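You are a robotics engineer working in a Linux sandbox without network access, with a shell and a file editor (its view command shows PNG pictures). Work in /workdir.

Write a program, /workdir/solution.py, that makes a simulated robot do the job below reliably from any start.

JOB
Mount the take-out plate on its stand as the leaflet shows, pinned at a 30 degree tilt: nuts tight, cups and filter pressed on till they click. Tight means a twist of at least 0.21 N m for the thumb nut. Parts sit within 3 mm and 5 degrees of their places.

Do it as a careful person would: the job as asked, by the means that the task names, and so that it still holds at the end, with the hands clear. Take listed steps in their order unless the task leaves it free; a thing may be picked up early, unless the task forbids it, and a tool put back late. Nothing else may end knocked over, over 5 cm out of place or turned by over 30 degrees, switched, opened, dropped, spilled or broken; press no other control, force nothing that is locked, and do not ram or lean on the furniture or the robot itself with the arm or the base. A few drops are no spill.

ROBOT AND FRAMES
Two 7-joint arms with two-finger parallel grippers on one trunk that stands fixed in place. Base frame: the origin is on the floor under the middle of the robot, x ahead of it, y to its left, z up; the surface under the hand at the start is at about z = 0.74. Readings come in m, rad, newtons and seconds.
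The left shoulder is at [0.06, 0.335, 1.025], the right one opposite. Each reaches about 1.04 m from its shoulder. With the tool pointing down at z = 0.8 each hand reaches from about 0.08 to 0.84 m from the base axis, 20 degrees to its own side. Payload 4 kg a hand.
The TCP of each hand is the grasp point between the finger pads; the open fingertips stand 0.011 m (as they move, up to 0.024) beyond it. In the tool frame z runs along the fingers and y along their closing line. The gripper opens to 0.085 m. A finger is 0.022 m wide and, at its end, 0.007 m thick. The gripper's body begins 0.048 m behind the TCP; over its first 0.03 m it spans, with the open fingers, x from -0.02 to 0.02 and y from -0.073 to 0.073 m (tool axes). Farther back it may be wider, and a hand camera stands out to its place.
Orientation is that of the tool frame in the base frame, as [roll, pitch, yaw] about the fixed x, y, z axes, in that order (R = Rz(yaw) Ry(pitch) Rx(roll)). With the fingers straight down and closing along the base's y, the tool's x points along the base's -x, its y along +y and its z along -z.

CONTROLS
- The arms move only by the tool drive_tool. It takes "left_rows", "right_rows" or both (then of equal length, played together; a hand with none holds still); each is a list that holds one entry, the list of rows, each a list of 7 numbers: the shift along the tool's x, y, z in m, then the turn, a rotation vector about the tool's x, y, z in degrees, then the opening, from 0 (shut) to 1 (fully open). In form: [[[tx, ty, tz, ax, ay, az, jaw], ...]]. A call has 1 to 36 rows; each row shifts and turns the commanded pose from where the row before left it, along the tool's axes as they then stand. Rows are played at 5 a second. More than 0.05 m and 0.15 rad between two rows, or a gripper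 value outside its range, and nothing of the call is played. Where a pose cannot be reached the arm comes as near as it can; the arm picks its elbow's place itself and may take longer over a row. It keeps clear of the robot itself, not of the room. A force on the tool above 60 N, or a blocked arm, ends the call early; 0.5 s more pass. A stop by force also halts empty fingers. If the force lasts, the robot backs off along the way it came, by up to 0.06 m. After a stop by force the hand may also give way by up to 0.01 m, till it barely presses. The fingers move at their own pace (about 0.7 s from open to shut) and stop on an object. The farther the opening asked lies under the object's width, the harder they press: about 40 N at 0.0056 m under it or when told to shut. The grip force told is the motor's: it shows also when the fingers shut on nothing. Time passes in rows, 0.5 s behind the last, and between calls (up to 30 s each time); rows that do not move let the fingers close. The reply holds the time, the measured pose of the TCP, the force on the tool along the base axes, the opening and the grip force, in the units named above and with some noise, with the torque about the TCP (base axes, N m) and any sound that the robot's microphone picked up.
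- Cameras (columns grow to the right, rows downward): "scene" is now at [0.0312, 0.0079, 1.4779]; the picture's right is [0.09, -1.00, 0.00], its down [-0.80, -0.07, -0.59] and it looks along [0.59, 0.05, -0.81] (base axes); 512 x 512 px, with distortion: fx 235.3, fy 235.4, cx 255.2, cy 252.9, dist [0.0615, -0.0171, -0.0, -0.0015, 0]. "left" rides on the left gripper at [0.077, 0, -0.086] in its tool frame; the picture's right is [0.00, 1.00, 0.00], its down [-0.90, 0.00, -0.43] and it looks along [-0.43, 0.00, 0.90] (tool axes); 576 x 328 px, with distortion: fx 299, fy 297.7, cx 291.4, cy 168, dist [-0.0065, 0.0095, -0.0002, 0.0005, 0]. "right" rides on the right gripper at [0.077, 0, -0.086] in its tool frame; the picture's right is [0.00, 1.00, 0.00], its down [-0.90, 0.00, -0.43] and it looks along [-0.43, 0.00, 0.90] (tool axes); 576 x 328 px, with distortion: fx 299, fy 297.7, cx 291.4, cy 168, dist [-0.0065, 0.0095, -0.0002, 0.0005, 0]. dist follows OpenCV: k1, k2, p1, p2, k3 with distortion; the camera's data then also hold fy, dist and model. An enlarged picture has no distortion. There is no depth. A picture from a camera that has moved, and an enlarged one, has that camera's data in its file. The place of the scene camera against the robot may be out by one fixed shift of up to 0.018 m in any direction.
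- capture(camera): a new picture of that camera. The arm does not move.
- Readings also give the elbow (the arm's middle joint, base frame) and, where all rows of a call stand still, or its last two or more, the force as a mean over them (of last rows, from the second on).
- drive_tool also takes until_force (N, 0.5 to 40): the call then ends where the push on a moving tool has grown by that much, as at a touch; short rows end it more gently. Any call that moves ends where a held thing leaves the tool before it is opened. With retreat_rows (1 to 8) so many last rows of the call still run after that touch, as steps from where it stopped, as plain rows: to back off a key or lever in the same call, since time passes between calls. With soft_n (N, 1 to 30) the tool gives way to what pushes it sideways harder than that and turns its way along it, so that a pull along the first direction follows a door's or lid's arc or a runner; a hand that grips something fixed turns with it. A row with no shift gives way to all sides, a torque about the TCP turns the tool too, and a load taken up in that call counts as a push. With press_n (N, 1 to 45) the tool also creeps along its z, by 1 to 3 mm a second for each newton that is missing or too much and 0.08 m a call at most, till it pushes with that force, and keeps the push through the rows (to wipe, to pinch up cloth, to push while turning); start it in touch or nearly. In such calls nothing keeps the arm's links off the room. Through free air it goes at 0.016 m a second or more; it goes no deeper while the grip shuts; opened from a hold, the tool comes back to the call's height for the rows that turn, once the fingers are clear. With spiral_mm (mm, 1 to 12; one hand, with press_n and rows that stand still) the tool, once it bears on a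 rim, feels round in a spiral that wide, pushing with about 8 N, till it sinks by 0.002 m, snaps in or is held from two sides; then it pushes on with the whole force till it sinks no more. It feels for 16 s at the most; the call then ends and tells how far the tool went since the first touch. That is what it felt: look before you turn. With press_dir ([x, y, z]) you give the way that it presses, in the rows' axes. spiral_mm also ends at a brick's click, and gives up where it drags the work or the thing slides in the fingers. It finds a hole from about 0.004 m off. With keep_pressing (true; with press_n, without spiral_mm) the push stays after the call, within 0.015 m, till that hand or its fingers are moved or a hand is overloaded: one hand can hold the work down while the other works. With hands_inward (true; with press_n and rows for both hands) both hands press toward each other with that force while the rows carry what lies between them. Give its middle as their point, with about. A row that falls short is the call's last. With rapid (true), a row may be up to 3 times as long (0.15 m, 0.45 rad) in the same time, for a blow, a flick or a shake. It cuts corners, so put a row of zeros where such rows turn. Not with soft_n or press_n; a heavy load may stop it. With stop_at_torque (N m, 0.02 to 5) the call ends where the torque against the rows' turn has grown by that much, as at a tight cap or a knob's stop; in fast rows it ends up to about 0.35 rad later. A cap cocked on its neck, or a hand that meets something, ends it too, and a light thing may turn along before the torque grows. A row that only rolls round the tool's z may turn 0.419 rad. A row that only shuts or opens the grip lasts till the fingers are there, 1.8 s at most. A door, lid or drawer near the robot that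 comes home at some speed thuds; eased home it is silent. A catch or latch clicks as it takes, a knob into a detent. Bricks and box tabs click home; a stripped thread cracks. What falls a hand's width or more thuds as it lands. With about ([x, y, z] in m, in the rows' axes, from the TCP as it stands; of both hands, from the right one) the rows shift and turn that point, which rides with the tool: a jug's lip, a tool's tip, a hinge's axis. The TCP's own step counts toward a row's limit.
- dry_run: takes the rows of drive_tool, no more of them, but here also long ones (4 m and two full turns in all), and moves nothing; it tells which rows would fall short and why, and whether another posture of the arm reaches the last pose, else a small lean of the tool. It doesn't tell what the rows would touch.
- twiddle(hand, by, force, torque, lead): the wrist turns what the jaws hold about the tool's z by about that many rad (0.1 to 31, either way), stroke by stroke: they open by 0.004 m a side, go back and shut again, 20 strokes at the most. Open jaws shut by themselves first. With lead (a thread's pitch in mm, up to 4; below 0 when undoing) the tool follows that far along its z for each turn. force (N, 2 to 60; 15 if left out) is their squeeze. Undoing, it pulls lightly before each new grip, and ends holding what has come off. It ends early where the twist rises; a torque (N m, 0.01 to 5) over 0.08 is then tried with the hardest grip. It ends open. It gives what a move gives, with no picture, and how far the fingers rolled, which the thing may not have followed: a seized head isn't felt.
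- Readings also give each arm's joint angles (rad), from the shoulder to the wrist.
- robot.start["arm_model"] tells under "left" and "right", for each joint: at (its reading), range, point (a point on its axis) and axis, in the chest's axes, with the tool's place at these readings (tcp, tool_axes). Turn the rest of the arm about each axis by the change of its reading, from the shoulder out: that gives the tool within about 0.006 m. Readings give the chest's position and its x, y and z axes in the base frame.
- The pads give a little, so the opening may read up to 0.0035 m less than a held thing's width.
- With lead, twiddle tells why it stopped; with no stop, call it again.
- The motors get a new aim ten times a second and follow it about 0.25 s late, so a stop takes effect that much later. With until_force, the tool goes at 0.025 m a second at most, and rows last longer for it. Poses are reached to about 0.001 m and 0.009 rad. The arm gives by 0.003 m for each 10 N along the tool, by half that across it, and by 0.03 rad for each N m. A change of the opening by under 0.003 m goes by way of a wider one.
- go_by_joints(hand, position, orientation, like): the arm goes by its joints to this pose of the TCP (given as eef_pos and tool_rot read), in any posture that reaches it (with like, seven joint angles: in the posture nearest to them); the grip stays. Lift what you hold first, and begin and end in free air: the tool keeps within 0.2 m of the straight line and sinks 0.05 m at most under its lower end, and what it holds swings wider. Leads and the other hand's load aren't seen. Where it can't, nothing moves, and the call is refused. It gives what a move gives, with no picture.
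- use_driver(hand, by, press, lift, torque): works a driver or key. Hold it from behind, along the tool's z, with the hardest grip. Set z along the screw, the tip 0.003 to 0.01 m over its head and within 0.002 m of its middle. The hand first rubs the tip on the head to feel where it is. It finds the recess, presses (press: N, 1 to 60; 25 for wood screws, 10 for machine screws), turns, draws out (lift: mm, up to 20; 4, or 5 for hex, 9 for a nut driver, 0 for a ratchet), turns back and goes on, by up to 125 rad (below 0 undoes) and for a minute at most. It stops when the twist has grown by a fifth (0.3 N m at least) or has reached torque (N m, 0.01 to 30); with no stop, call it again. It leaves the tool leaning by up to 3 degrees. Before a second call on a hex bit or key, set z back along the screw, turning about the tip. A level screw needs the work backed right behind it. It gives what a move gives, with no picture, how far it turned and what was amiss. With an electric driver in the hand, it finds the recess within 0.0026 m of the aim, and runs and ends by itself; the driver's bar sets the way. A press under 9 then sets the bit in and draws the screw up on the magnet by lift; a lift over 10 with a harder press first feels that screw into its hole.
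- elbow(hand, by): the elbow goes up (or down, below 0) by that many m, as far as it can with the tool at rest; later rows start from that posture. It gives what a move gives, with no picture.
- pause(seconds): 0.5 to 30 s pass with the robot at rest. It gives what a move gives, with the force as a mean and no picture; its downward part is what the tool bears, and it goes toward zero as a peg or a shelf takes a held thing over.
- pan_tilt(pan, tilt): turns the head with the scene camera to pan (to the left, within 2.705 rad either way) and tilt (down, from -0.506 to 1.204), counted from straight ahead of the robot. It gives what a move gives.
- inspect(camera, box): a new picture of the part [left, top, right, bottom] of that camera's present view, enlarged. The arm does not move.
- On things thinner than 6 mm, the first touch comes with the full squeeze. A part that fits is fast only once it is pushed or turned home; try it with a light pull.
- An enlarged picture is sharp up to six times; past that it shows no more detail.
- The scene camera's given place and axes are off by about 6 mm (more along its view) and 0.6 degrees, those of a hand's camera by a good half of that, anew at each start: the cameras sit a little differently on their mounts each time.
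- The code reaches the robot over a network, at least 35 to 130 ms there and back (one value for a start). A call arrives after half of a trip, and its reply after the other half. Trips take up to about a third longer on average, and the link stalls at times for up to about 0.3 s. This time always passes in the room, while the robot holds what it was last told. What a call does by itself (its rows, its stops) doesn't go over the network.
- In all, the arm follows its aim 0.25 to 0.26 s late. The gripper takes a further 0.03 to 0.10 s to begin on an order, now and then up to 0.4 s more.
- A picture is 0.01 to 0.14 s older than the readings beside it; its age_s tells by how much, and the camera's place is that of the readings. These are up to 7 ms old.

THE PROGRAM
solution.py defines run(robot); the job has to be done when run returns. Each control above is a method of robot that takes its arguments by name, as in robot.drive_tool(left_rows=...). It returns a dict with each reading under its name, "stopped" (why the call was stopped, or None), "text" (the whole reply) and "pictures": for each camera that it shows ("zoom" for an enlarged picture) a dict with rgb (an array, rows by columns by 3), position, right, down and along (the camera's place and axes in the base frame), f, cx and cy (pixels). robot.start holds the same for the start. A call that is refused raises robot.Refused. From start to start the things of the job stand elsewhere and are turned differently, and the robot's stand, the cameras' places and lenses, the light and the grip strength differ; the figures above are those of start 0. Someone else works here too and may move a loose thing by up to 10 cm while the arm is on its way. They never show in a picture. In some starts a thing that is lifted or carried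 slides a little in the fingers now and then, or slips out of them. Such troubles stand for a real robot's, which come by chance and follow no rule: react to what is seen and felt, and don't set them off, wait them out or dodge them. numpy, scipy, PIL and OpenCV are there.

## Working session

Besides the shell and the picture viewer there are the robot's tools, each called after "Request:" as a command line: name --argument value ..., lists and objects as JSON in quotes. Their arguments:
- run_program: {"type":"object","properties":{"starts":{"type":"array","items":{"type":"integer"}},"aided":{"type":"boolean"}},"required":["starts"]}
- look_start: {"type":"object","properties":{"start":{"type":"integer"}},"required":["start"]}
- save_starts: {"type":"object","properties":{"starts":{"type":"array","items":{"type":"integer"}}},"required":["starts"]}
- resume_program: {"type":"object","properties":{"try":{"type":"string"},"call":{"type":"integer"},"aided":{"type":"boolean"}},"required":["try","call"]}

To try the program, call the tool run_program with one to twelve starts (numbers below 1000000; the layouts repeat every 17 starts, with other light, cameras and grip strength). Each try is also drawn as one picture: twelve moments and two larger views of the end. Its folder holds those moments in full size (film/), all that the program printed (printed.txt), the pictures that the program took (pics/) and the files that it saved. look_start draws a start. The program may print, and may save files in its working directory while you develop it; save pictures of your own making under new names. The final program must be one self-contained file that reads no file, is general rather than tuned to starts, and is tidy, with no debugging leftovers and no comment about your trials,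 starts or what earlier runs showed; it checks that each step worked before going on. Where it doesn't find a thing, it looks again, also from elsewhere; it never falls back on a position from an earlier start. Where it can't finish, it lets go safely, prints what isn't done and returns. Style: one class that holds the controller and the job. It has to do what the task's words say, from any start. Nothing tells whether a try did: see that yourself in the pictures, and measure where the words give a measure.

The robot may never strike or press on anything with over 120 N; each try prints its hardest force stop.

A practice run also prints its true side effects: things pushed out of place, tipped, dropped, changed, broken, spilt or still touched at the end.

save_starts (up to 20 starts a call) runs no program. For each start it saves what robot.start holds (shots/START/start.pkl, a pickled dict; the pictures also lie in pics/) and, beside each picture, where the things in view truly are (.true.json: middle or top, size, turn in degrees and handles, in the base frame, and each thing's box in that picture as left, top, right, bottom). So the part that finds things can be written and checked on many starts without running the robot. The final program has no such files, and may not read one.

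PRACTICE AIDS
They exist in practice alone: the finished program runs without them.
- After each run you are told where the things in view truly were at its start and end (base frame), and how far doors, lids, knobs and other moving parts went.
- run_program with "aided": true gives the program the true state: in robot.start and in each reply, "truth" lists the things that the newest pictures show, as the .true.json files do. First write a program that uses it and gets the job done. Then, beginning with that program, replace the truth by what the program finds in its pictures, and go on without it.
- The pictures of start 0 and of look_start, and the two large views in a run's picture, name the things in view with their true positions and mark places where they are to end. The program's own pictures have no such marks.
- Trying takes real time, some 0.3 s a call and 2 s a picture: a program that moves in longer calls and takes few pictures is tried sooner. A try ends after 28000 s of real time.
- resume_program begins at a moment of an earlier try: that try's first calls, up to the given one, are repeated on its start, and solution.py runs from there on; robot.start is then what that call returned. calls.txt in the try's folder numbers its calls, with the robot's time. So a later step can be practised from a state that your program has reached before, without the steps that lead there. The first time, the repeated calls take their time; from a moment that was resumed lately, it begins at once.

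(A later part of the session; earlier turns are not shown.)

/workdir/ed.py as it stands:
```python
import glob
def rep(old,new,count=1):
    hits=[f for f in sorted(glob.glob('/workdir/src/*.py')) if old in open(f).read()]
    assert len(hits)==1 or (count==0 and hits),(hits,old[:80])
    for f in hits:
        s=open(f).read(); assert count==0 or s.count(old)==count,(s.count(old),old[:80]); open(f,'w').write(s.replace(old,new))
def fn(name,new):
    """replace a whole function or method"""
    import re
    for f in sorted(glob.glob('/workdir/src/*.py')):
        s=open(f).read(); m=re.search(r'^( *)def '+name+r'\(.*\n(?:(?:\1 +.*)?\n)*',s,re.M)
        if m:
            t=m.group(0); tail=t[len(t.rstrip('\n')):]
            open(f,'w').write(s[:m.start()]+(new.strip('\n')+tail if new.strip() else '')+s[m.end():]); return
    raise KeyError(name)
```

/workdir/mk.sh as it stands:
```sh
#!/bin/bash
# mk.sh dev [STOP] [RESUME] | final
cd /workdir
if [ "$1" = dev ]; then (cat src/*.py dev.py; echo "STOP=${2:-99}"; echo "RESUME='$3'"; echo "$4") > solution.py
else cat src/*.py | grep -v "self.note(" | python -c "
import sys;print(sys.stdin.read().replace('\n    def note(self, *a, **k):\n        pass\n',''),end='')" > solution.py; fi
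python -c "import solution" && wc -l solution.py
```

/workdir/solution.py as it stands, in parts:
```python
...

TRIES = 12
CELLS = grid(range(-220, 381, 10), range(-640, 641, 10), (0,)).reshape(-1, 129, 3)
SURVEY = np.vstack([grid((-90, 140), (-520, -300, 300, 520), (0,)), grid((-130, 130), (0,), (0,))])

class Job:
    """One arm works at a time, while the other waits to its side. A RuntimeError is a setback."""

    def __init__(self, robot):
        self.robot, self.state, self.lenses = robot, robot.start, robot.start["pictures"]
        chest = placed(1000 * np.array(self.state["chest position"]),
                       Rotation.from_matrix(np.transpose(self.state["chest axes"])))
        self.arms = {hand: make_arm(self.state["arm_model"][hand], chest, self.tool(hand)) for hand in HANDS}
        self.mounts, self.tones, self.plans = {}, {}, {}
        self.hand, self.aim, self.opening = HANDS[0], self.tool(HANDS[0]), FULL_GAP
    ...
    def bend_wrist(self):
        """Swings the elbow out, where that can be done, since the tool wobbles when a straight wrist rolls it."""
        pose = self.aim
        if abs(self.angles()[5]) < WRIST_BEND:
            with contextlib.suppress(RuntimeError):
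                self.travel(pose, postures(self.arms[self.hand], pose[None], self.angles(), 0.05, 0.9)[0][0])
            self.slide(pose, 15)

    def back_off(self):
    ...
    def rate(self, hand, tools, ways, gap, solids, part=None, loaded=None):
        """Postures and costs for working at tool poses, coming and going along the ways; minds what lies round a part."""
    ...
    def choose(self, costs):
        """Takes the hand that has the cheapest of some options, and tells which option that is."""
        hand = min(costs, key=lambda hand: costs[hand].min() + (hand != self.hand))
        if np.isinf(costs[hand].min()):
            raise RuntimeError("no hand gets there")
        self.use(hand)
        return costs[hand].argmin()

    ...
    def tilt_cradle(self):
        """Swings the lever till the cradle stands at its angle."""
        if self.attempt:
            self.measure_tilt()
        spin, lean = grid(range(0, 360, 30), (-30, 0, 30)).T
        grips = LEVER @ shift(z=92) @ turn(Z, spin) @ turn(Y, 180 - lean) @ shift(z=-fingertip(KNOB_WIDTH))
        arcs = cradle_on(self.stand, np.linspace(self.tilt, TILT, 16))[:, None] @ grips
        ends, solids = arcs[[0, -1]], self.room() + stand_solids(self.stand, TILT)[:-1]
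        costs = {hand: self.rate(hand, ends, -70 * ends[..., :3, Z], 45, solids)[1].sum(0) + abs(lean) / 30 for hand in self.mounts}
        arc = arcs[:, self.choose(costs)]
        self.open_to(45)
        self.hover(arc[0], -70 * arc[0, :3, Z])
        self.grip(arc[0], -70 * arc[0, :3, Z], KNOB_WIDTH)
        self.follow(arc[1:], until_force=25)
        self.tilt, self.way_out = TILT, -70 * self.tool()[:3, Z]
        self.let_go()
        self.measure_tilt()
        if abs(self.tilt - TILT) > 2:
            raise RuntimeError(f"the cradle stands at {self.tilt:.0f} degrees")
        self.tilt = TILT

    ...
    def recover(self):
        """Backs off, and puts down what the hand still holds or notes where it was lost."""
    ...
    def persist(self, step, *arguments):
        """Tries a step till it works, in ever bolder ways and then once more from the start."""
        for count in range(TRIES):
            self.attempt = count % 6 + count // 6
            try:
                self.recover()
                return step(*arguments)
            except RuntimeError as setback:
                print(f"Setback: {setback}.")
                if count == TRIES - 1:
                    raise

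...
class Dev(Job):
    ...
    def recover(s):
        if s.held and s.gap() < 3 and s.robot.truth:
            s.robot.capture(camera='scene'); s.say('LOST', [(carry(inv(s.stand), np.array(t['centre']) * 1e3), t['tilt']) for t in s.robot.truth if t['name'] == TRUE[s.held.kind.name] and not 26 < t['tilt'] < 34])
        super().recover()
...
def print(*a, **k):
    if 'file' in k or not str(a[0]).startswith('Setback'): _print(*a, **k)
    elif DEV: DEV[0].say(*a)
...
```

```bash
cd /workdir && ./mk.sh final && (python -m pyflakes solution.py 2>&1 | head); grep -n -i "note\b\|truth\|pickle\|open(\|debug\|start [0-9]\|trial\|print(" solution.py; awk 'length>130' solution.py | wc -l; grep -c "^class " solution.py; python - <<'EOF'
import ast,re
src=open('/workdir/solution.py').read()
t=ast.parse(src)
names=set()
for n in ast.walk(t):
    if isinstance(n,(ast.FunctionDef,ast.ClassDef)): names.add(n.name)
for n in t.body:
    if isinstance(n,ast.Assign):
        for x in ast.walk(n):
            if isinstance(x,ast.Name) and isinstance(x.ctx,ast.Store): names.add(x.id)
    if isinstance(n,(ast.Import,ast.ImportFrom)):
        for a in n.names: names.add(a.asname or a.name)
print([n for n in names if len(re.findall(r'\b'+n+r'\b',src))<2])
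for f in ast.walk(t):
    if isinstance(f,ast.FunctionDef):
        st={x.id for x in ast.walk(f) if isinstance(x,ast.Name) and isinstance(x.ctx,ast.Store)}|{a.arg for a in f.args.args}
        ld={x.id for x in ast.walk(f) if isinstance(x,ast.Name) and isinstance(x.ctx,ast.Load)}
        if st-ld-{'_'}: print(f.name,st-ld)
EOF
cat src/d_vision.py
```

```text
1701 solution.py
python3.13: No module named pyflakes
1665:                print(f"Setback: {setback}.")
1697:        print(outcome)
1
1
['__init__']
# ---------------------------------------------------------------- pictures

GAMMA = 2.2


def make_view(picture, camera, covers=()):
    """An undistorted picture with its camera's pose; the covers are solids that stand in its way."""
    focal = np.array([picture["f"], picture.get("fy", picture["f"])])
    centre = np.array([picture["cx"], picture["cy"]]) - 0.5
    matrix = np.array([[focal[0], 0, centre[0]], [0, focal[1], centre[1]], [0, 0, 1]])
    rgb = cv2.undistort(np.asarray(picture["rgb"], np.uint8), matrix, np.array(picture.get("dist", [0] * 5), float))
    light = cv2.GaussianBlur((np.float32(rgb) / 255) ** GAMMA, (0, 0), 0.7)
    view = SimpleNamespace(light=light, rgb=255 * light ** (1 / GAMMA), focal=focal, centre=centre, camera=camera)
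    view.clear = np.pad(np.float32(~covered_by(view, covers))[3:-3, 3:-3], 3)
    return view


def project(view, points):
    local = carry(inv(view.camera), points)
    return local[..., :2] / np.maximum(local[..., 2:], 1) * view.focal + view.centre


def pixels_per_mm(view, points):
    return view.focal[0] / np.maximum(carry(inv(view.camera), points)[..., Z], 1)


def rays(view, pixels):
    flat = (pixels - view.centre) / view.focal
    return unit(np.concatenate([flat, np.ones_like(flat[..., :1])], -1) @ view.camera[:3, :3].T)


def at_height(view, pixels, height):
    """The points that the pixels show, were they that high over the table."""
    ray = rays(view, pixels)
    return view.camera[:3, 3] + ray * (TABLE + height - view.camera[Z, 3]) / np.minimum(ray[..., 2:], -1e-3)


def sample(image, pixels):
    flat = pixels.reshape(-1, pixels.shape[-2], 2).astype(np.float32)
    values = cv2.remap(np.asarray(image, np.float32), flat, None, cv2.INTER_LINEAR)
    return values.reshape(pixels.shape[:-1] + image.shape[2:])


def covered_by(view, solids, margin=0.0):
    """Where the solids, grown by the margin, lie in the picture."""
    mask = np.zeros(view.rgb.shape[:2], np.uint8)
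    rim = turn(Z, np.arange(15, 360, 30))[:, :3, X]
    for solid in solids:
        ring = np.sign(rim) * (solid.half - solid.rounding) + rim * (solid.rounding + margin)
        height = (solid.half[Z] + margin) * UP
        points = carry(solid.pose, np.vstack(np.linspace(ring - height, ring + height, 5)))
        points = points[carry(inv(view.camera), points)[:, Z] > 10]
        if len(points) > 2:
            cv2.fillConvexPoly(mask, cv2.convexHull(np.int32(16 * project(view, points))), 1, shift=4)
    return mask > 0


def greenness(view):
    red, green, blue = np.log(np.moveaxis(view.rgb, -1, 0) + 12)
    return green - (red + blue) / 2


def match(template, pose, reach, swing):
    """Slides and turns a pose till the template fits best; also gives the score.

    The template lists a view, an image made of it, and the points that should lie where that image is high.
    """
    x, y, yaw = grid(*[np.linspace(-1, 1, 13)] * 3).T
    for scale in (1, 0.3, 0.1):
        poses = pose @ shift(x * reach * scale, y * reach * scale) @ turn(Z, yaw * swing * scale)
        score = 0
        for view, image, points in template:
            blur = min((reach * scale / 15 + 1.5) * pixels_per_mm(view, pose[:3, 3]), 20)
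            image = cv2.GaussianBlur(np.float32(image * view.clear), (0, 0), blur)
            score = score + sample(image, project(view, carry(poses, points))).mean(1)
        pose = poses[score.argmax()]
    return pose, score.max()


# ---------------------------------------------------------------- edges, and poses fitted to them

def line(first, last, count):
    """Points of an edge, each followed by the edge's direction."""
    points = np.linspace(first, last, count + 2)
    return np.hstack([points[1:-1], unit(np.diff(points, axis=0))[1:]])


def circle(pose, radius, count=24):
    rim = pose @ turn(Z, np.arange(count) * 360 / count) @ shift(x=radius)
    return np.hstack([rim[:, :3, 3], rim[:, :3, Y]])


RIM = circle(np.eye(4), 1)


def carry_edges(pose, edges):
    return np.hstack([carry(pose, edges[:, :3]), edges[:, 3:] @ pose[:3, :3].T])


def box_edges(low, high, bevel, eye):
    """The outline of a box with rounded edges."""
    edges, middle = [np.zeros((0, 6))], np.add(low, high) / 2
    for a, b in itertools.combinations(grid(*zip(low, high)), 2):
        outward = np.sign(a - middle) * (a == b)
        if np.count_nonzero(outward) == 2 and np.sum((eye - a) * outward > 0) == 1:
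            graze = unit(np.cross(b - a, eye - a))
            inset = bevel * (graze * np.sign(graze @ outward) - outward)
            edges.append(line(a + inset, b + inset, int(norm(b - a) / 7)))
    return np.vstack(edges)


def revolved(profile, eye):
    """The rims and the outline that the eye sees of a round body with this (height, radius) profile."""
    heights, radii = np.transpose(profile)
    edges = [RIM * (r, r, 0, 1, 1, 1) + (0, 0, z, 0, 0, 0) for z, r in profile]
    for (z0, r0), (z1, r1) in zip(profile, profile[1:]):
        facing = (r0 + (r1 - r0) * (eye[Z] - z0) / max(z1 - z0, 0.1)) / max(norm(eye[:2]), 0.1)
        if z1 - z0 > 3 and abs(facing) < 1:
            side = line((r0, 0, z0), (r1, 0, z1), int((z1 - z0) / 2))
            edges += [carry_edges(pose, side)
                      for pose in turn(Z, np.degrees(np.arctan2(eye[Y], eye[X]) + np.arccos(facing) * np.array([-1, 1])))]
    edges = np.vstack(edges)
    way = edges[:, :3] + unit(eye - edges[:, :3]) * np.linspace(0.7, 7, 30)[:, None, None] ** 2
    return edges[~(np.hypot(way[..., X], way[..., Y]) < np.interp(way[..., Z], heights, radii, 0, 0) - 0.05).any(0)]


def seen_from(pose, outline, eye):
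    """An outline given in its own frame, for an eye in the frame that the pose is given in."""
    return carry_edges(pose, outline(carry(inv(pose), eye)))


def silhouette(edges, eye):
    """Those edges of a convex body that have all of it to one side, as the eye sees it."""
    sights = edges[:, :3] - eye
    sides = unit(np.cross(sights, edges[:, 3:])) @ sights.T
    return edges[np.minimum(sides.max(1), -sides.min(1)) < 0.5]


def cradle_outline(eye):
    knob = silhouette(seen_from(LEVER, partial(revolved, KNOB), eye), eye)
    return np.vstack([box_edges(*box, 0.3, eye) for box in CRADLE_BOXES[:2]] + [knob])


def stand_outline(tilt, eye):
    edges = [box_edges(*box, bevel, eye) for box, bevel in zip(GREEN_BOXES, (0, 0.5, 3))]
    edges[1:] = [upright[upright[:, Z] > 15] for upright in edges[1:]]
    edges += [circle(PIVOT @ turn(Y, -mark) @ shift(-55, y) @ turn(X, 90), 4.3, 10)
              for mark in (0, 30, 60) for y in (-156, -140)]
    edges += [seen_from(bolt, partial(revolved, ((0, 6.4), (4.6, 6.4))), eye)[::2] for bolt in BOLTS]
    return np.vstack(edges + [seen_from(cradle_on(np.eye(4), tilt), cradle_outline, eye)])


def plate_outline(eye):
    edges = [circle(shift(0, y, 8), radius, 12) for y, radius in ((-73, 4.2), (-42, 4.5), (42, 4.5), (73, 4.2))]
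    for a, b in zip(PLATE_RIM, np.roll(PLATE_RIM, -1, axis=0)):
        edges.append(line((*a, 8), (*b, 8), int(norm(b - a) / 5)))
    edges += [seen_from(shift(*p), partial(revolved, ((0, 4), (9, 4))), eye)[::3] for p in NIPPLES]
    return np.vstack(edges)


def part_outline(kind, eye):
    if kind is PLATE:
        return plate_outline(eye)
    bores = [circle(shift(z=z), radius, 12) for z, radius in kind.bores.items() if (eye[Z] > z) == (z > 0)]
    return np.vstack([revolved(kind.profile, eye)] + bores)


def in_sight(view, edges, solids):
    clear = sample(view.clear, project(view, edges[:, :3])) > 0.99
    return edges[clear & ~hidden(edges[:, :3], view.camera[:3, 3], solids)]


def find_edges(view, edges, reach):
    """For each model edge, the plane through the camera and the nearest strong edge seen, and its strength."""
    if not len(edges):
        return np.zeros((0, 3)), np.zeros(0)
    pixels = project(view, edges[:, :3])
    along = unit(project(view, edges[:, :3] + 0.1 * edges[:, 3:]) - pixels)
    across = along[:, ::-1] * (1, -1)
    span = np.clip(reach * pixels_per_mm(view, edges[:, :3]), 1.5, 60)[:, None]
    steps = np.arange(-np.ceil(span.max()) - 1, np.ceil(span.max()) + 1.1, 0.5)
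    probes = pixels[:, None] + across[:, None] * steps[:, None]
    profile = sum(sample(view.light, probes + k * along[:, None]) for k in (-1.5, 0, 1.5)) / 3
    slope = norm(profile[:, 2:] - profile[:, :-2], axis=2)
    before, here, after, steps = slope[:, :-2], slope[:, 1:-1], slope[:, 2:], steps[2:-2]
    level = 255 * (profile[:, 2:-2].mean(2) + 1e-4) ** (1 / GAMMA)
    contrast = here * 255 / GAMMA * (level / 255) ** (1 - GAMMA) / (level + 60)
    contrast *= (here >= np.maximum(before, after)) & (abs(steps) <= span)
    best = np.arange(len(edges)), (np.sqrt(contrast) * np.exp(-0.5 * (steps / span) ** 2)).argmax(1)
    fine = (before - after)[best] / np.minimum((before - 2 * here + after)[best], -1e-6) / 4
    found = pixels + across * (steps[best[1]] + np.clip(fine, -0.5, 0.5))[:, None]
    strength = np.clip(contrast[best] / 0.06 - 0.3, 0, 1) * (sample(view.clear, found) > 0.99)
    return unit(np.cross(rays(view, found), rays(view, found + along))), strength


def edge_equations(view, edges, reach):
    """The planes of the edges found, how far the model's points miss them, and weights against strays."""
    normals, strength = find_edges(view, edges, reach)
    miss = ((edges[:, :3] - view.camera[:3, 3]) * normals).sum(1)
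    return normals, miss, strength / (1 + (miss / max(reach / 3, 0.3)) ** 2)


def leverage(pose, points, normals):
    """How far points move along the normals for a small step of the pose that they ride with."""
    normals = normals @ pose[:3, :3]
    return np.hstack([normals, np.cross(carry(inv(pose), points), normals)])


def fit(views, outline, pose, spread, reaches, solids=()):
    """Fits a pose to the edges in the views; spread tells how far it may stray along and about its own axes.

    Also gives the share of the model's edges that were found.
    """
    first, stiffness = pose, np.diag(1 / np.r_[spread[:3], np.radians(spread[3:])] ** 2)
    for reach in reaches:
        matrix, pull, weights = stiffness, stiffness @ to_step(inv(first) @ pose), []
        for view in views:
            edges = in_sight(view, seen_from(pose, outline, view.camera[:3, 3]), solids)
            normals, miss, weight = edge_equations(view, edges, reach)
            jacobian = leverage(pose, edges[:, :3], normals)
            weighted = jacobian.T * weight * 4 / reach ** 2
            matrix, pull = matrix + weighted @ jacobian, pull + weighted @ miss
            weights.extend(weight)
        pose = pose @ from_step(-np.linalg.solve(matrix, pull))
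    return pose, np.sum(weights) / (len(weights) + 5)


def fit_mount(views, tools, stand, tilt, spread):
    """Fits a hand camera's mount, and the stand's pose with it, to views from several tool poses."""
    first, mount = stand, CAMERA_MOUNT
    stiffness = np.diag(1 / np.r_[spread[:3], np.radians(spread[3:]), [3] * 3, [0.002] * 3] ** 2)
    for reach in (14, 14, 10, 10, 7, 7, 5, 3, 2, 2, 1.5, 1, 1, 1):
        matrix, weights = stiffness, []
        pull = stiffness @ np.r_[to_step(inv(first) @ stand), to_step(inv(CAMERA_MOUNT) @ mount)]
        for view, tool in zip(views, tools):
            view.camera = tool @ mount
            edges = seen_from(stand, partial(stand_outline, tilt), view.camera[:3, 3])
            edges = in_sight(view, edges, stand_solids(stand, tilt))
            normals, miss, weight = edge_equations(view, edges, reach)
            jacobian = np.hstack([leverage(stand, edges[:, :3], normals), -leverage(view.camera, edges[:, :3], normals)])
            weighted = jacobian.T * weight * 4 / reach ** 2
            matrix, pull = matrix + weighted @ jacobian, pull + weighted @ miss
            weights.extend(weight)
        step = -np.linalg.solve(matrix, pull)
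        stand, mount = stand @ from_step(step[:6]), mount @ from_step(step[6:])
    return mount, stand, np.mean(weights)


# ---------------------------------------------------------------- finding things

def match_stand(views, stand, reach, swing):
    """The stand's rough pose from where the pictures are green, and how well it matches."""
    frame = np.vstack([grid(np.linspace(-77, 57, 8), np.linspace(-167, 167, 14), (12,)),
                       grid((-72, -20, 32), (-156, -140), (30, 70, 112)), grid((-32, 32), (140, 156), (30, 70, 112))])
    around = np.vstack([grid((-84, 64), np.linspace(-170, 170, 12), (12,)), grid(np.linspace(-80, 60, 10), (-174, 174), (12,)),
                        grid((-23, 23), np.linspace(-135, 135, 10), (91,))])
    template = []
    for view, (points, sign) in itertools.product(views, ((frame, 1), (around, -1))):
        seen = ~hidden(points, carry(inv(stand), view.camera[:3, 3]), stand_solids(np.eye(4), 0))
        template.append((view, sign * (greenness(view) > 0.35) / len(views), points[seen]))
    return match(template, stand, reach, swing)


def spot_stand(view):
    """The stand, if one of the picture's green patches has its shape."""
    _, _, stats, centres = cv2.connectedComponentsWithStats(np.uint8(greenness(view) > 0.35))
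    found = [(None, 0.5)]
    for k in 1 + np.argsort(-stats[1:, cv2.CC_STAT_AREA])[:3]:
        x, y, _ = at_height(view, centres[k], 25)
        found.append(match_stand([view], shift(x, y, TABLE) @ turn(Z, np.degrees(np.arctan2(y, x))), 80, 50))
    return max(found, key=lambda pair: pair[1])[0]


def spot_leaflet(view, stand):
    """The leaflet's foot, from the pattern of green drawings on it."""
    drawings = [(150, 215), (48, 215), (-18, 220), (-150, 207), (180, 112), (52, 120), (-18, 112), (-150, 120),
                (100, 33), (-96, 27), (-25, 50), (-165, 20)]
    blanks = [(y, z) for y in range(-200, 201, 100) for z in (170, 280)] + [(180, 50), (25, 50), (100, 245), (-90, 220)]
    green = greenness(view)
    green = (green > np.median(green) + 0.1) & ~covered_by(view, stand_solids(stand, 0), 8)
    template = [(view, sign * green, carry(LEAFLET_LEAN, np.insert(points, 0, 0, axis=1)))
                for points, sign in ((drawings, 1), (blanks, -1))]
    found = [match(template, stand @ shift(x, y), 70, 35) for x, y in grid((100, 200, 300), range(-300, 301, 120))]
    return max([(None, 0.3)] + found, key=lambda pair: pair[1])[0]


def table_tone(views, stand):
    """The table's colour, as the views show it round the stand."""
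    points = carry(stand, grid(range(-180, 121, 15), range(-400, 401, 15), (0,)))
    tones = []
    for view in views:
        pixels = project(view, points[~hidden(points, view.camera[:3, 3], stand_solids(stand, 0))])
        tones.extend(np.log(sample(view.rgb, pixels)[sample(view.clear, pixels) > 0.99] + 2))
    warmth = np.dot(tones, (1, 0, -1))
    return np.median(np.array(tones)[warmth >= np.median(warmth)], 0)


def sort_colours(view, tone, fixtures):
    """Gives the view a mask for each colour, judged against the table's tone, outside the known fixtures."""
    red, green, blue = np.moveaxis(np.log(view.rgb + 2) - tone, -1, 0)
    bright, cool, leafy = (red + green + blue) / 3, blue - red, green - (red + blue) / 2
    grey = (abs(leafy + 0.04) < 0.11) & (bright > -0.7) & (cool < 0.55) & ((cool > 0.11) | (view.rgb.min(2) > 245))
    brass = (cool < -0.35) & (leafy > -0.05) & (red > green - 0.15)
    glare = (bright > 0.4) & (cool < 0.1) & (leafy > -0.02) & (cv2.dilate(np.uint8(brass), np.ones((25, 25))) > 0)
    masks = dict(table=(abs(leafy) < 0.06) & (abs(cool) < 0.1) & (bright > -0.9) & (bright < 0.45) & ~grey,
                 black=(bright < -0.7) & (abs(leafy + 0.06) < 0.16) & (cool > 0.11) & (cool < 0.6),
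                 grey=grey & ~glare, brass=brass | glare,
                 blue=(cool > 0.7) & (blue > green + 0.15), red=(red - green > 0.5) & (leafy < -0.15))
    view.free = (view.clear > 0) & ~covered_by(view, fixtures, 2)
    view.all_colours, view.colours = masks, {name: mask & view.free for name, mask in masks.items()}


def spots(view, colour, least, most):
    """The pixels at the middles of patches of a colour whose half width, in mm, is within the bounds."""
    mask = np.uint8(view.colours[colour])
    cv2.drawContours(mask, cv2.findContours(mask, cv2.RETR_EXTERNAL, cv2.CHAIN_APPROX_SIMPLE)[0], -1, 1, cv2.FILLED)
    depth = cv2.distanceTransform(mask, cv2.DIST_L2, 5)
    inside = np.argwhere(mask)[:, ::-1]
    peaks = np.argwhere((depth > 2) & (depth == cv2.dilate(depth, np.ones((7, 7)))))
    found = []
    for row, column in sorted(peaks, key=lambda peak: -depth[tuple(peak)]):
        middle = np.array([column, row], float)
        scale = pixels_per_mm(view, at_height(view, middle, 20))
        if least < depth[row, column] / scale < most and all(norm(middle - other) > 1.2 * most * scale for other in found):
            for _ in range(3):
                middle = inside[norm(inside - middle, axis=1) < 1.15 * most * scale].mean(0)
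            away = norm(inside - middle, axis=1) / (most * scale)
            if np.sum((away > 1.3) & (away < 1.64)) < 0.35 * np.pi * (most * scale) ** 2:
                found.append(middle)
    return np.reshape(found, (-1, 2))


def patch_length(view, colour, pixel):
    """How long, in pixels, the patch of a colour round a pixel is."""
    outlines = cv2.findContours(np.uint8(view.colours[colour]), cv2.RETR_LIST, cv2.CHAIN_APPROX_SIMPLE)[0]
    nearest = min(outlines, key=lambda outline: abs(cv2.pointPolygonTest(outline, pixel.tolist(), True)))
    return 2 * cv2.minEnclosingCircle(nearest)[1]


def spot_plate(view):
    """The plate's rough pose, if the picture has brass spots in the pattern of its nipples."""
    points = at_height(view, spots(view, "brass", 4, 11), 26)
    found = [(None, 3.6)]
    for middle, end in itertools.permutations(points, 2):
        if abs(norm(end - middle) - 103) < 10:
            pose = pointing(middle - 14 * UP, end - middle) @ turn(Y, -90) @ turn(Z, 90)
            miss = norm(carry(pose, NIPPLES)[:, None, :2] - points[:, :2], axis=2).min(1)
            found.append((pose, np.exp(-(miss / 12) ** 2).sum()))
    return max(found, key=lambda pair: pair[1])[0]


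def part_spots(view, kind):
    """The pixels where a part of a kind may lie; a lying dowel shows only as a thin gleam."""
    if kind is PLATE:
        pose = spot_plate(view)
        return np.zeros((0, 2)) if pose is None else project(view, carry(pose, [(0, 0, PLATE.mark)]))
    return spots(view, kind.colour, (0.35 if kind is DOWEL else 0.58) * kind.radius, 1.4 * kind.radius)


def spot_tilt(views, stand):
    """The cradle's tilt, and the share of its edges that were found."""
    outline, found = partial(seen_from, shift(z=-4), cradle_outline), []
    for guess in range(-6, 70, 6):
        pose, share = fit(views, outline, stand @ PIVOT @ turn(Y, -guess), (0.01, 0.01, 0.01, 0.01, 4, 0.01),
                          (6, 4, 3, 2, 1.5, 1), stand_solids(stand, guess)[:-1])
        found.append((-np.degrees(to_step(inv(stand) @ pose)[3 + Y]), share))
    return max(found, key=lambda pair: pair[1])


def crossing(views, pixels):
    """The point nearest to the rays through one pixel of each view."""
    eyes = np.array([view.camera[:3, 3] for view in views])
    across = np.array([np.eye(3) - np.outer(rays(view, p), rays(view, p)) for view, p in zip(views, pixels)])
    return np.linalg.lstsq(across.sum(0), np.einsum("nij,nj->i", across, eyes), rcond=None)[0]


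def crowding(views, points):
    """For each point, from 0 to 1, how much it looks in all the views as if something lay there."""
    height, signs = points[..., Z] - TABLE, []
    for view in views:
        parts = sum(view.colours[colour] for colour in ("black", "brass", "blue", "red"))
        pixels = project(view, points)
        signs.append(sample(parts, pixels) * (height < 40)
                     + sample(view.colours["grey"], pixels) * np.interp(height, (12, 20, 36), (1, 0.3, 0.2), right=0))
    return np.min(signs, axis=0)


def beyond_outline(view, kind, pose, least=0.0):
    """How many mm each pixel lies outside a part's outline, leaving out what has less than the least radius."""
    shape = np.zeros(view.clear.shape, np.uint8)
    if kind is PLATE:
        cv2.fillPoly(shape, [np.int32(16 * project(view, carry(pose, np.insert(PLATE_RIM, 2, 6, axis=1))))], 1, shift=4)
    else:
        rims = [project(view, carry(pose, RIM[:, :3] * r + z * UP)) for z, r in kind.profile if r > least]
        for pair in zip(rims, rims[1:]):
            cv2.fillConvexPoly(shape, cv2.convexHull(np.int32(16 * np.vstack(pair))), 1, shift=4)
    depths = [cv2.distanceTransform(side, cv2.DIST_L2, 3).clip(0, 999) for side in (1 - shape, shape)]
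    return (depths[0] - depths[1]) / pixels_per_mm(view, pose[:3, 3])


def colour_share(view, colour, zone):
    return np.sum(view.colours[colour] & zone) / (np.sum(view.free & zone) + 5)


def colour_fit(view, kind, pose):
    """How much more of the part's colour lies just inside its outline than just outside."""
    beyond = beyond_outline(view, kind, pose, 5)
    return colour_share(view, kind.colour, abs(beyond + 0.8) < 0.8) - colour_share(view, kind.colour, abs(beyond - 0.8) < 0.8)


def credit(views, kind, pose, solids):
    """How surely the views show a loose part in a pose: it has its edges and its colour, and ends where it should."""
    score = fit_part(views, kind, pose, [0.1] * 6, [1], solids)[1]
    for view in views:
        beyond = beyond_outline(view, kind, pose)
        score += 0.5 * colour_share(view, kind.colour, beyond < -0.5) / len(views)
        score -= (0.5 if kind is PLATE else 1.5) * colour_share(view, kind.colour, abs(beyond - 2.5) < 1.5) / len(views)
    return score


def fit_part(views, kind, pose, spread, reaches, solids=()):
    """Fits a part, turning it about its mark."""
    down = shift(z=-kind.mark)
    pose, share = fit(views, partial(seen_from, down, partial(part_outline, kind)), pose @ inv(down), spread, reaches, solids)
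    return pose @ down, share


def fit_held(view, kind, pose, pads):
    """Fits a part that may have turned between the pads, or slid along their z, the way that its weight pulls."""
    outline = partial(seen_from, inv(pads) @ pose, partial(part_outline, kind))
    found = [fit([view], outline, guess, (0.2, 0.1, 3, 0.1, 6, 0.1), (4, 3, 2, 1.5, 1, 0.7, 0.7))
             for guess in pads @ np.vstack([shift(z=[0, 3, 7]), turn(Y, [-35, -15, 15, 35])])]
    slid, share = max(found, key=lambda pair: pair[1] - apart(pair[0], pads) / 150)
    unmoved = fit([view], outline, pads, (0.2, 0.1, 0.2, 0.1, 0.4, 0.1), (1, 0.7, 0.7))[1]
    return (slid @ inv(pads) @ pose, share) if share > unmoved + 0.15 else (pose, unmoved)


def settle(views, kind, pose, solids, rise=4.0, rock=0.3):
    """Fits a loose part that may rise and rock by so much; also scores how well the pose explains the views."""
    upward = abs(pose[Z, :3])
    spread = np.r_[4 * (1 - upward) + rise * upward, 15 * upward + rock * (1 - upward)]
    if kind is PLATE:
        return fit_part(views, kind, pose, spread, (8, 6, 4, 3, 2, 1.5, 1, 1), solids)
    pose, share = fit_part(views, kind, pose, np.r_[spread[:5], 0.01], (5, 4, 3, 3, 2, 2, 1.5, 1, 1), solids)
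    spine = carry(pose, np.linspace(3, kind.length - 3, 12)[:, None] * UP)
    bare = np.mean([sample(view.colours["table"], project(view, spine)) for view in views]) * (upward[Z] < 0.7)
    return pose, share + np.mean([colour_fit(view, kind, pose) for view in views]) - bare


def underside(kind, pose):
    """The height of a round part's lowest point."""
    return min(carry(pose, [(0, 0, 0), (0, 0, kind.length)])[:, Z]) - kind.width / 2 * abs(pose[Z, X])


def guess_part(views, kind, points, solids):
    """Tries a round part standing, upside down and lying, with some spot of it at one of the points; gives the best pose."""
    found = []
    for share, point in itertools.product((kind.mark / kind.length, 0.5, 0.75, 0.25), points):
        for axis in [UP, -UP, *turn(Z, np.arange(0, 360, 20))[:, :3, X]]:
            found.append(settle(views, kind, pointing(point - share * kind.length * axis, axis), solids))
        pose, score = max(found, key=lambda p: p[1] + 0.02 * p[0][Z, Z] - max(0, TABLE - 2 - underside(kind, p[0])) / 30)
        if score > 0.75:
            break
    propped = settle(views, kind, pose, solids, rock=15)
    if propped[1] > score + 0.15:
        return propped[0]
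    on_base = distance(np.r_[carry(pose, kind.mark * UP)[:2], TABLE + 1], solids[:1]) < 0
    sink = min(underside(kind, pose) - (np.array([TABLE + 12]) if on_base else SUPPORTS), key=abs)
    return shift(z=-sink * (abs(sink) < 3.5)) @ pose
```

```bash
cd /workdir && awk 'length>128 {print FILENAME": "$0}' src/*.py; cat > p11.py <<'EOF'
from ed import *
rep('''TRIES = 12
''','''TRIES = 12
SETBACKS = (RuntimeError, ValueError, cv2.error)
''')
rep('''while the other waits to its side. A RuntimeError is a setback."""''','''while the other waits to its side. A step that meets a setback is tried again."""''')
rep('''except RuntimeError as setback:''','''except SETBACKS as setback:''',2)
rep('''        with contextlib.suppress(RuntimeError):
            self.recover()
        with contextlib.suppress(RuntimeError):
''','''        with contextlib.suppress(*SETBACKS):
            self.recover()
        with contextlib.suppress(*SETBACKS):
''')
rep('''        costs = {hand: self.rate(hand, ends, -70 * ends[..., :3, Z], 45, solids)[1].sum(0) + abs(lean) / 30 for hand in self.mounts}
        arc = arcs[:, self.choose(costs)]
''','''        arc = arcs[:, self.choose({hand: self.rate(hand, ends, -70 * ends[..., :3, Z], 45, solids)[1].sum(0) + abs(lean) / 30
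                                   for hand in self.mounts})]
''')
EOF
python p11.py && ./mk.sh final && grep -n "SETBACKS" solution.py && cp solution.py final_v1.py
```

```text
src/f_looking.py:             self.note("seated", kind=kind, pose=pose, prior=place, score=share, views=[view], more=(round(coloured, 2), round(apart(pose, place), 1)))
src/g_handling.py:         self.note("again", kind=kind, pose=pose, prior=plan.pose, score=credit([view], kind, pose, self.fixtures()), views=[view])
src/g_handling.py:             costs = goal.costs + self.rate(self.hand, tools, goal.way, self.gap() + 6, self.solids(-10), loaded=self.angles())[1]
src/h_job.py:         costs = {hand: self.rate(hand, ends, -70 * ends[..., :3, Z], 45, solids)[1].sum(0) + abs(lean) / 30 for hand in self.mounts}
1702 solution.py
873:SETBACKS = (RuntimeError, ValueError, cv2.error)
1665:            except SETBACKS as setback:
1689:        except SETBACKS as setback:
1692:        with contextlib.suppress(*SETBACKS):
1694:        with contextlib.suppress(*SETBACKS):
```

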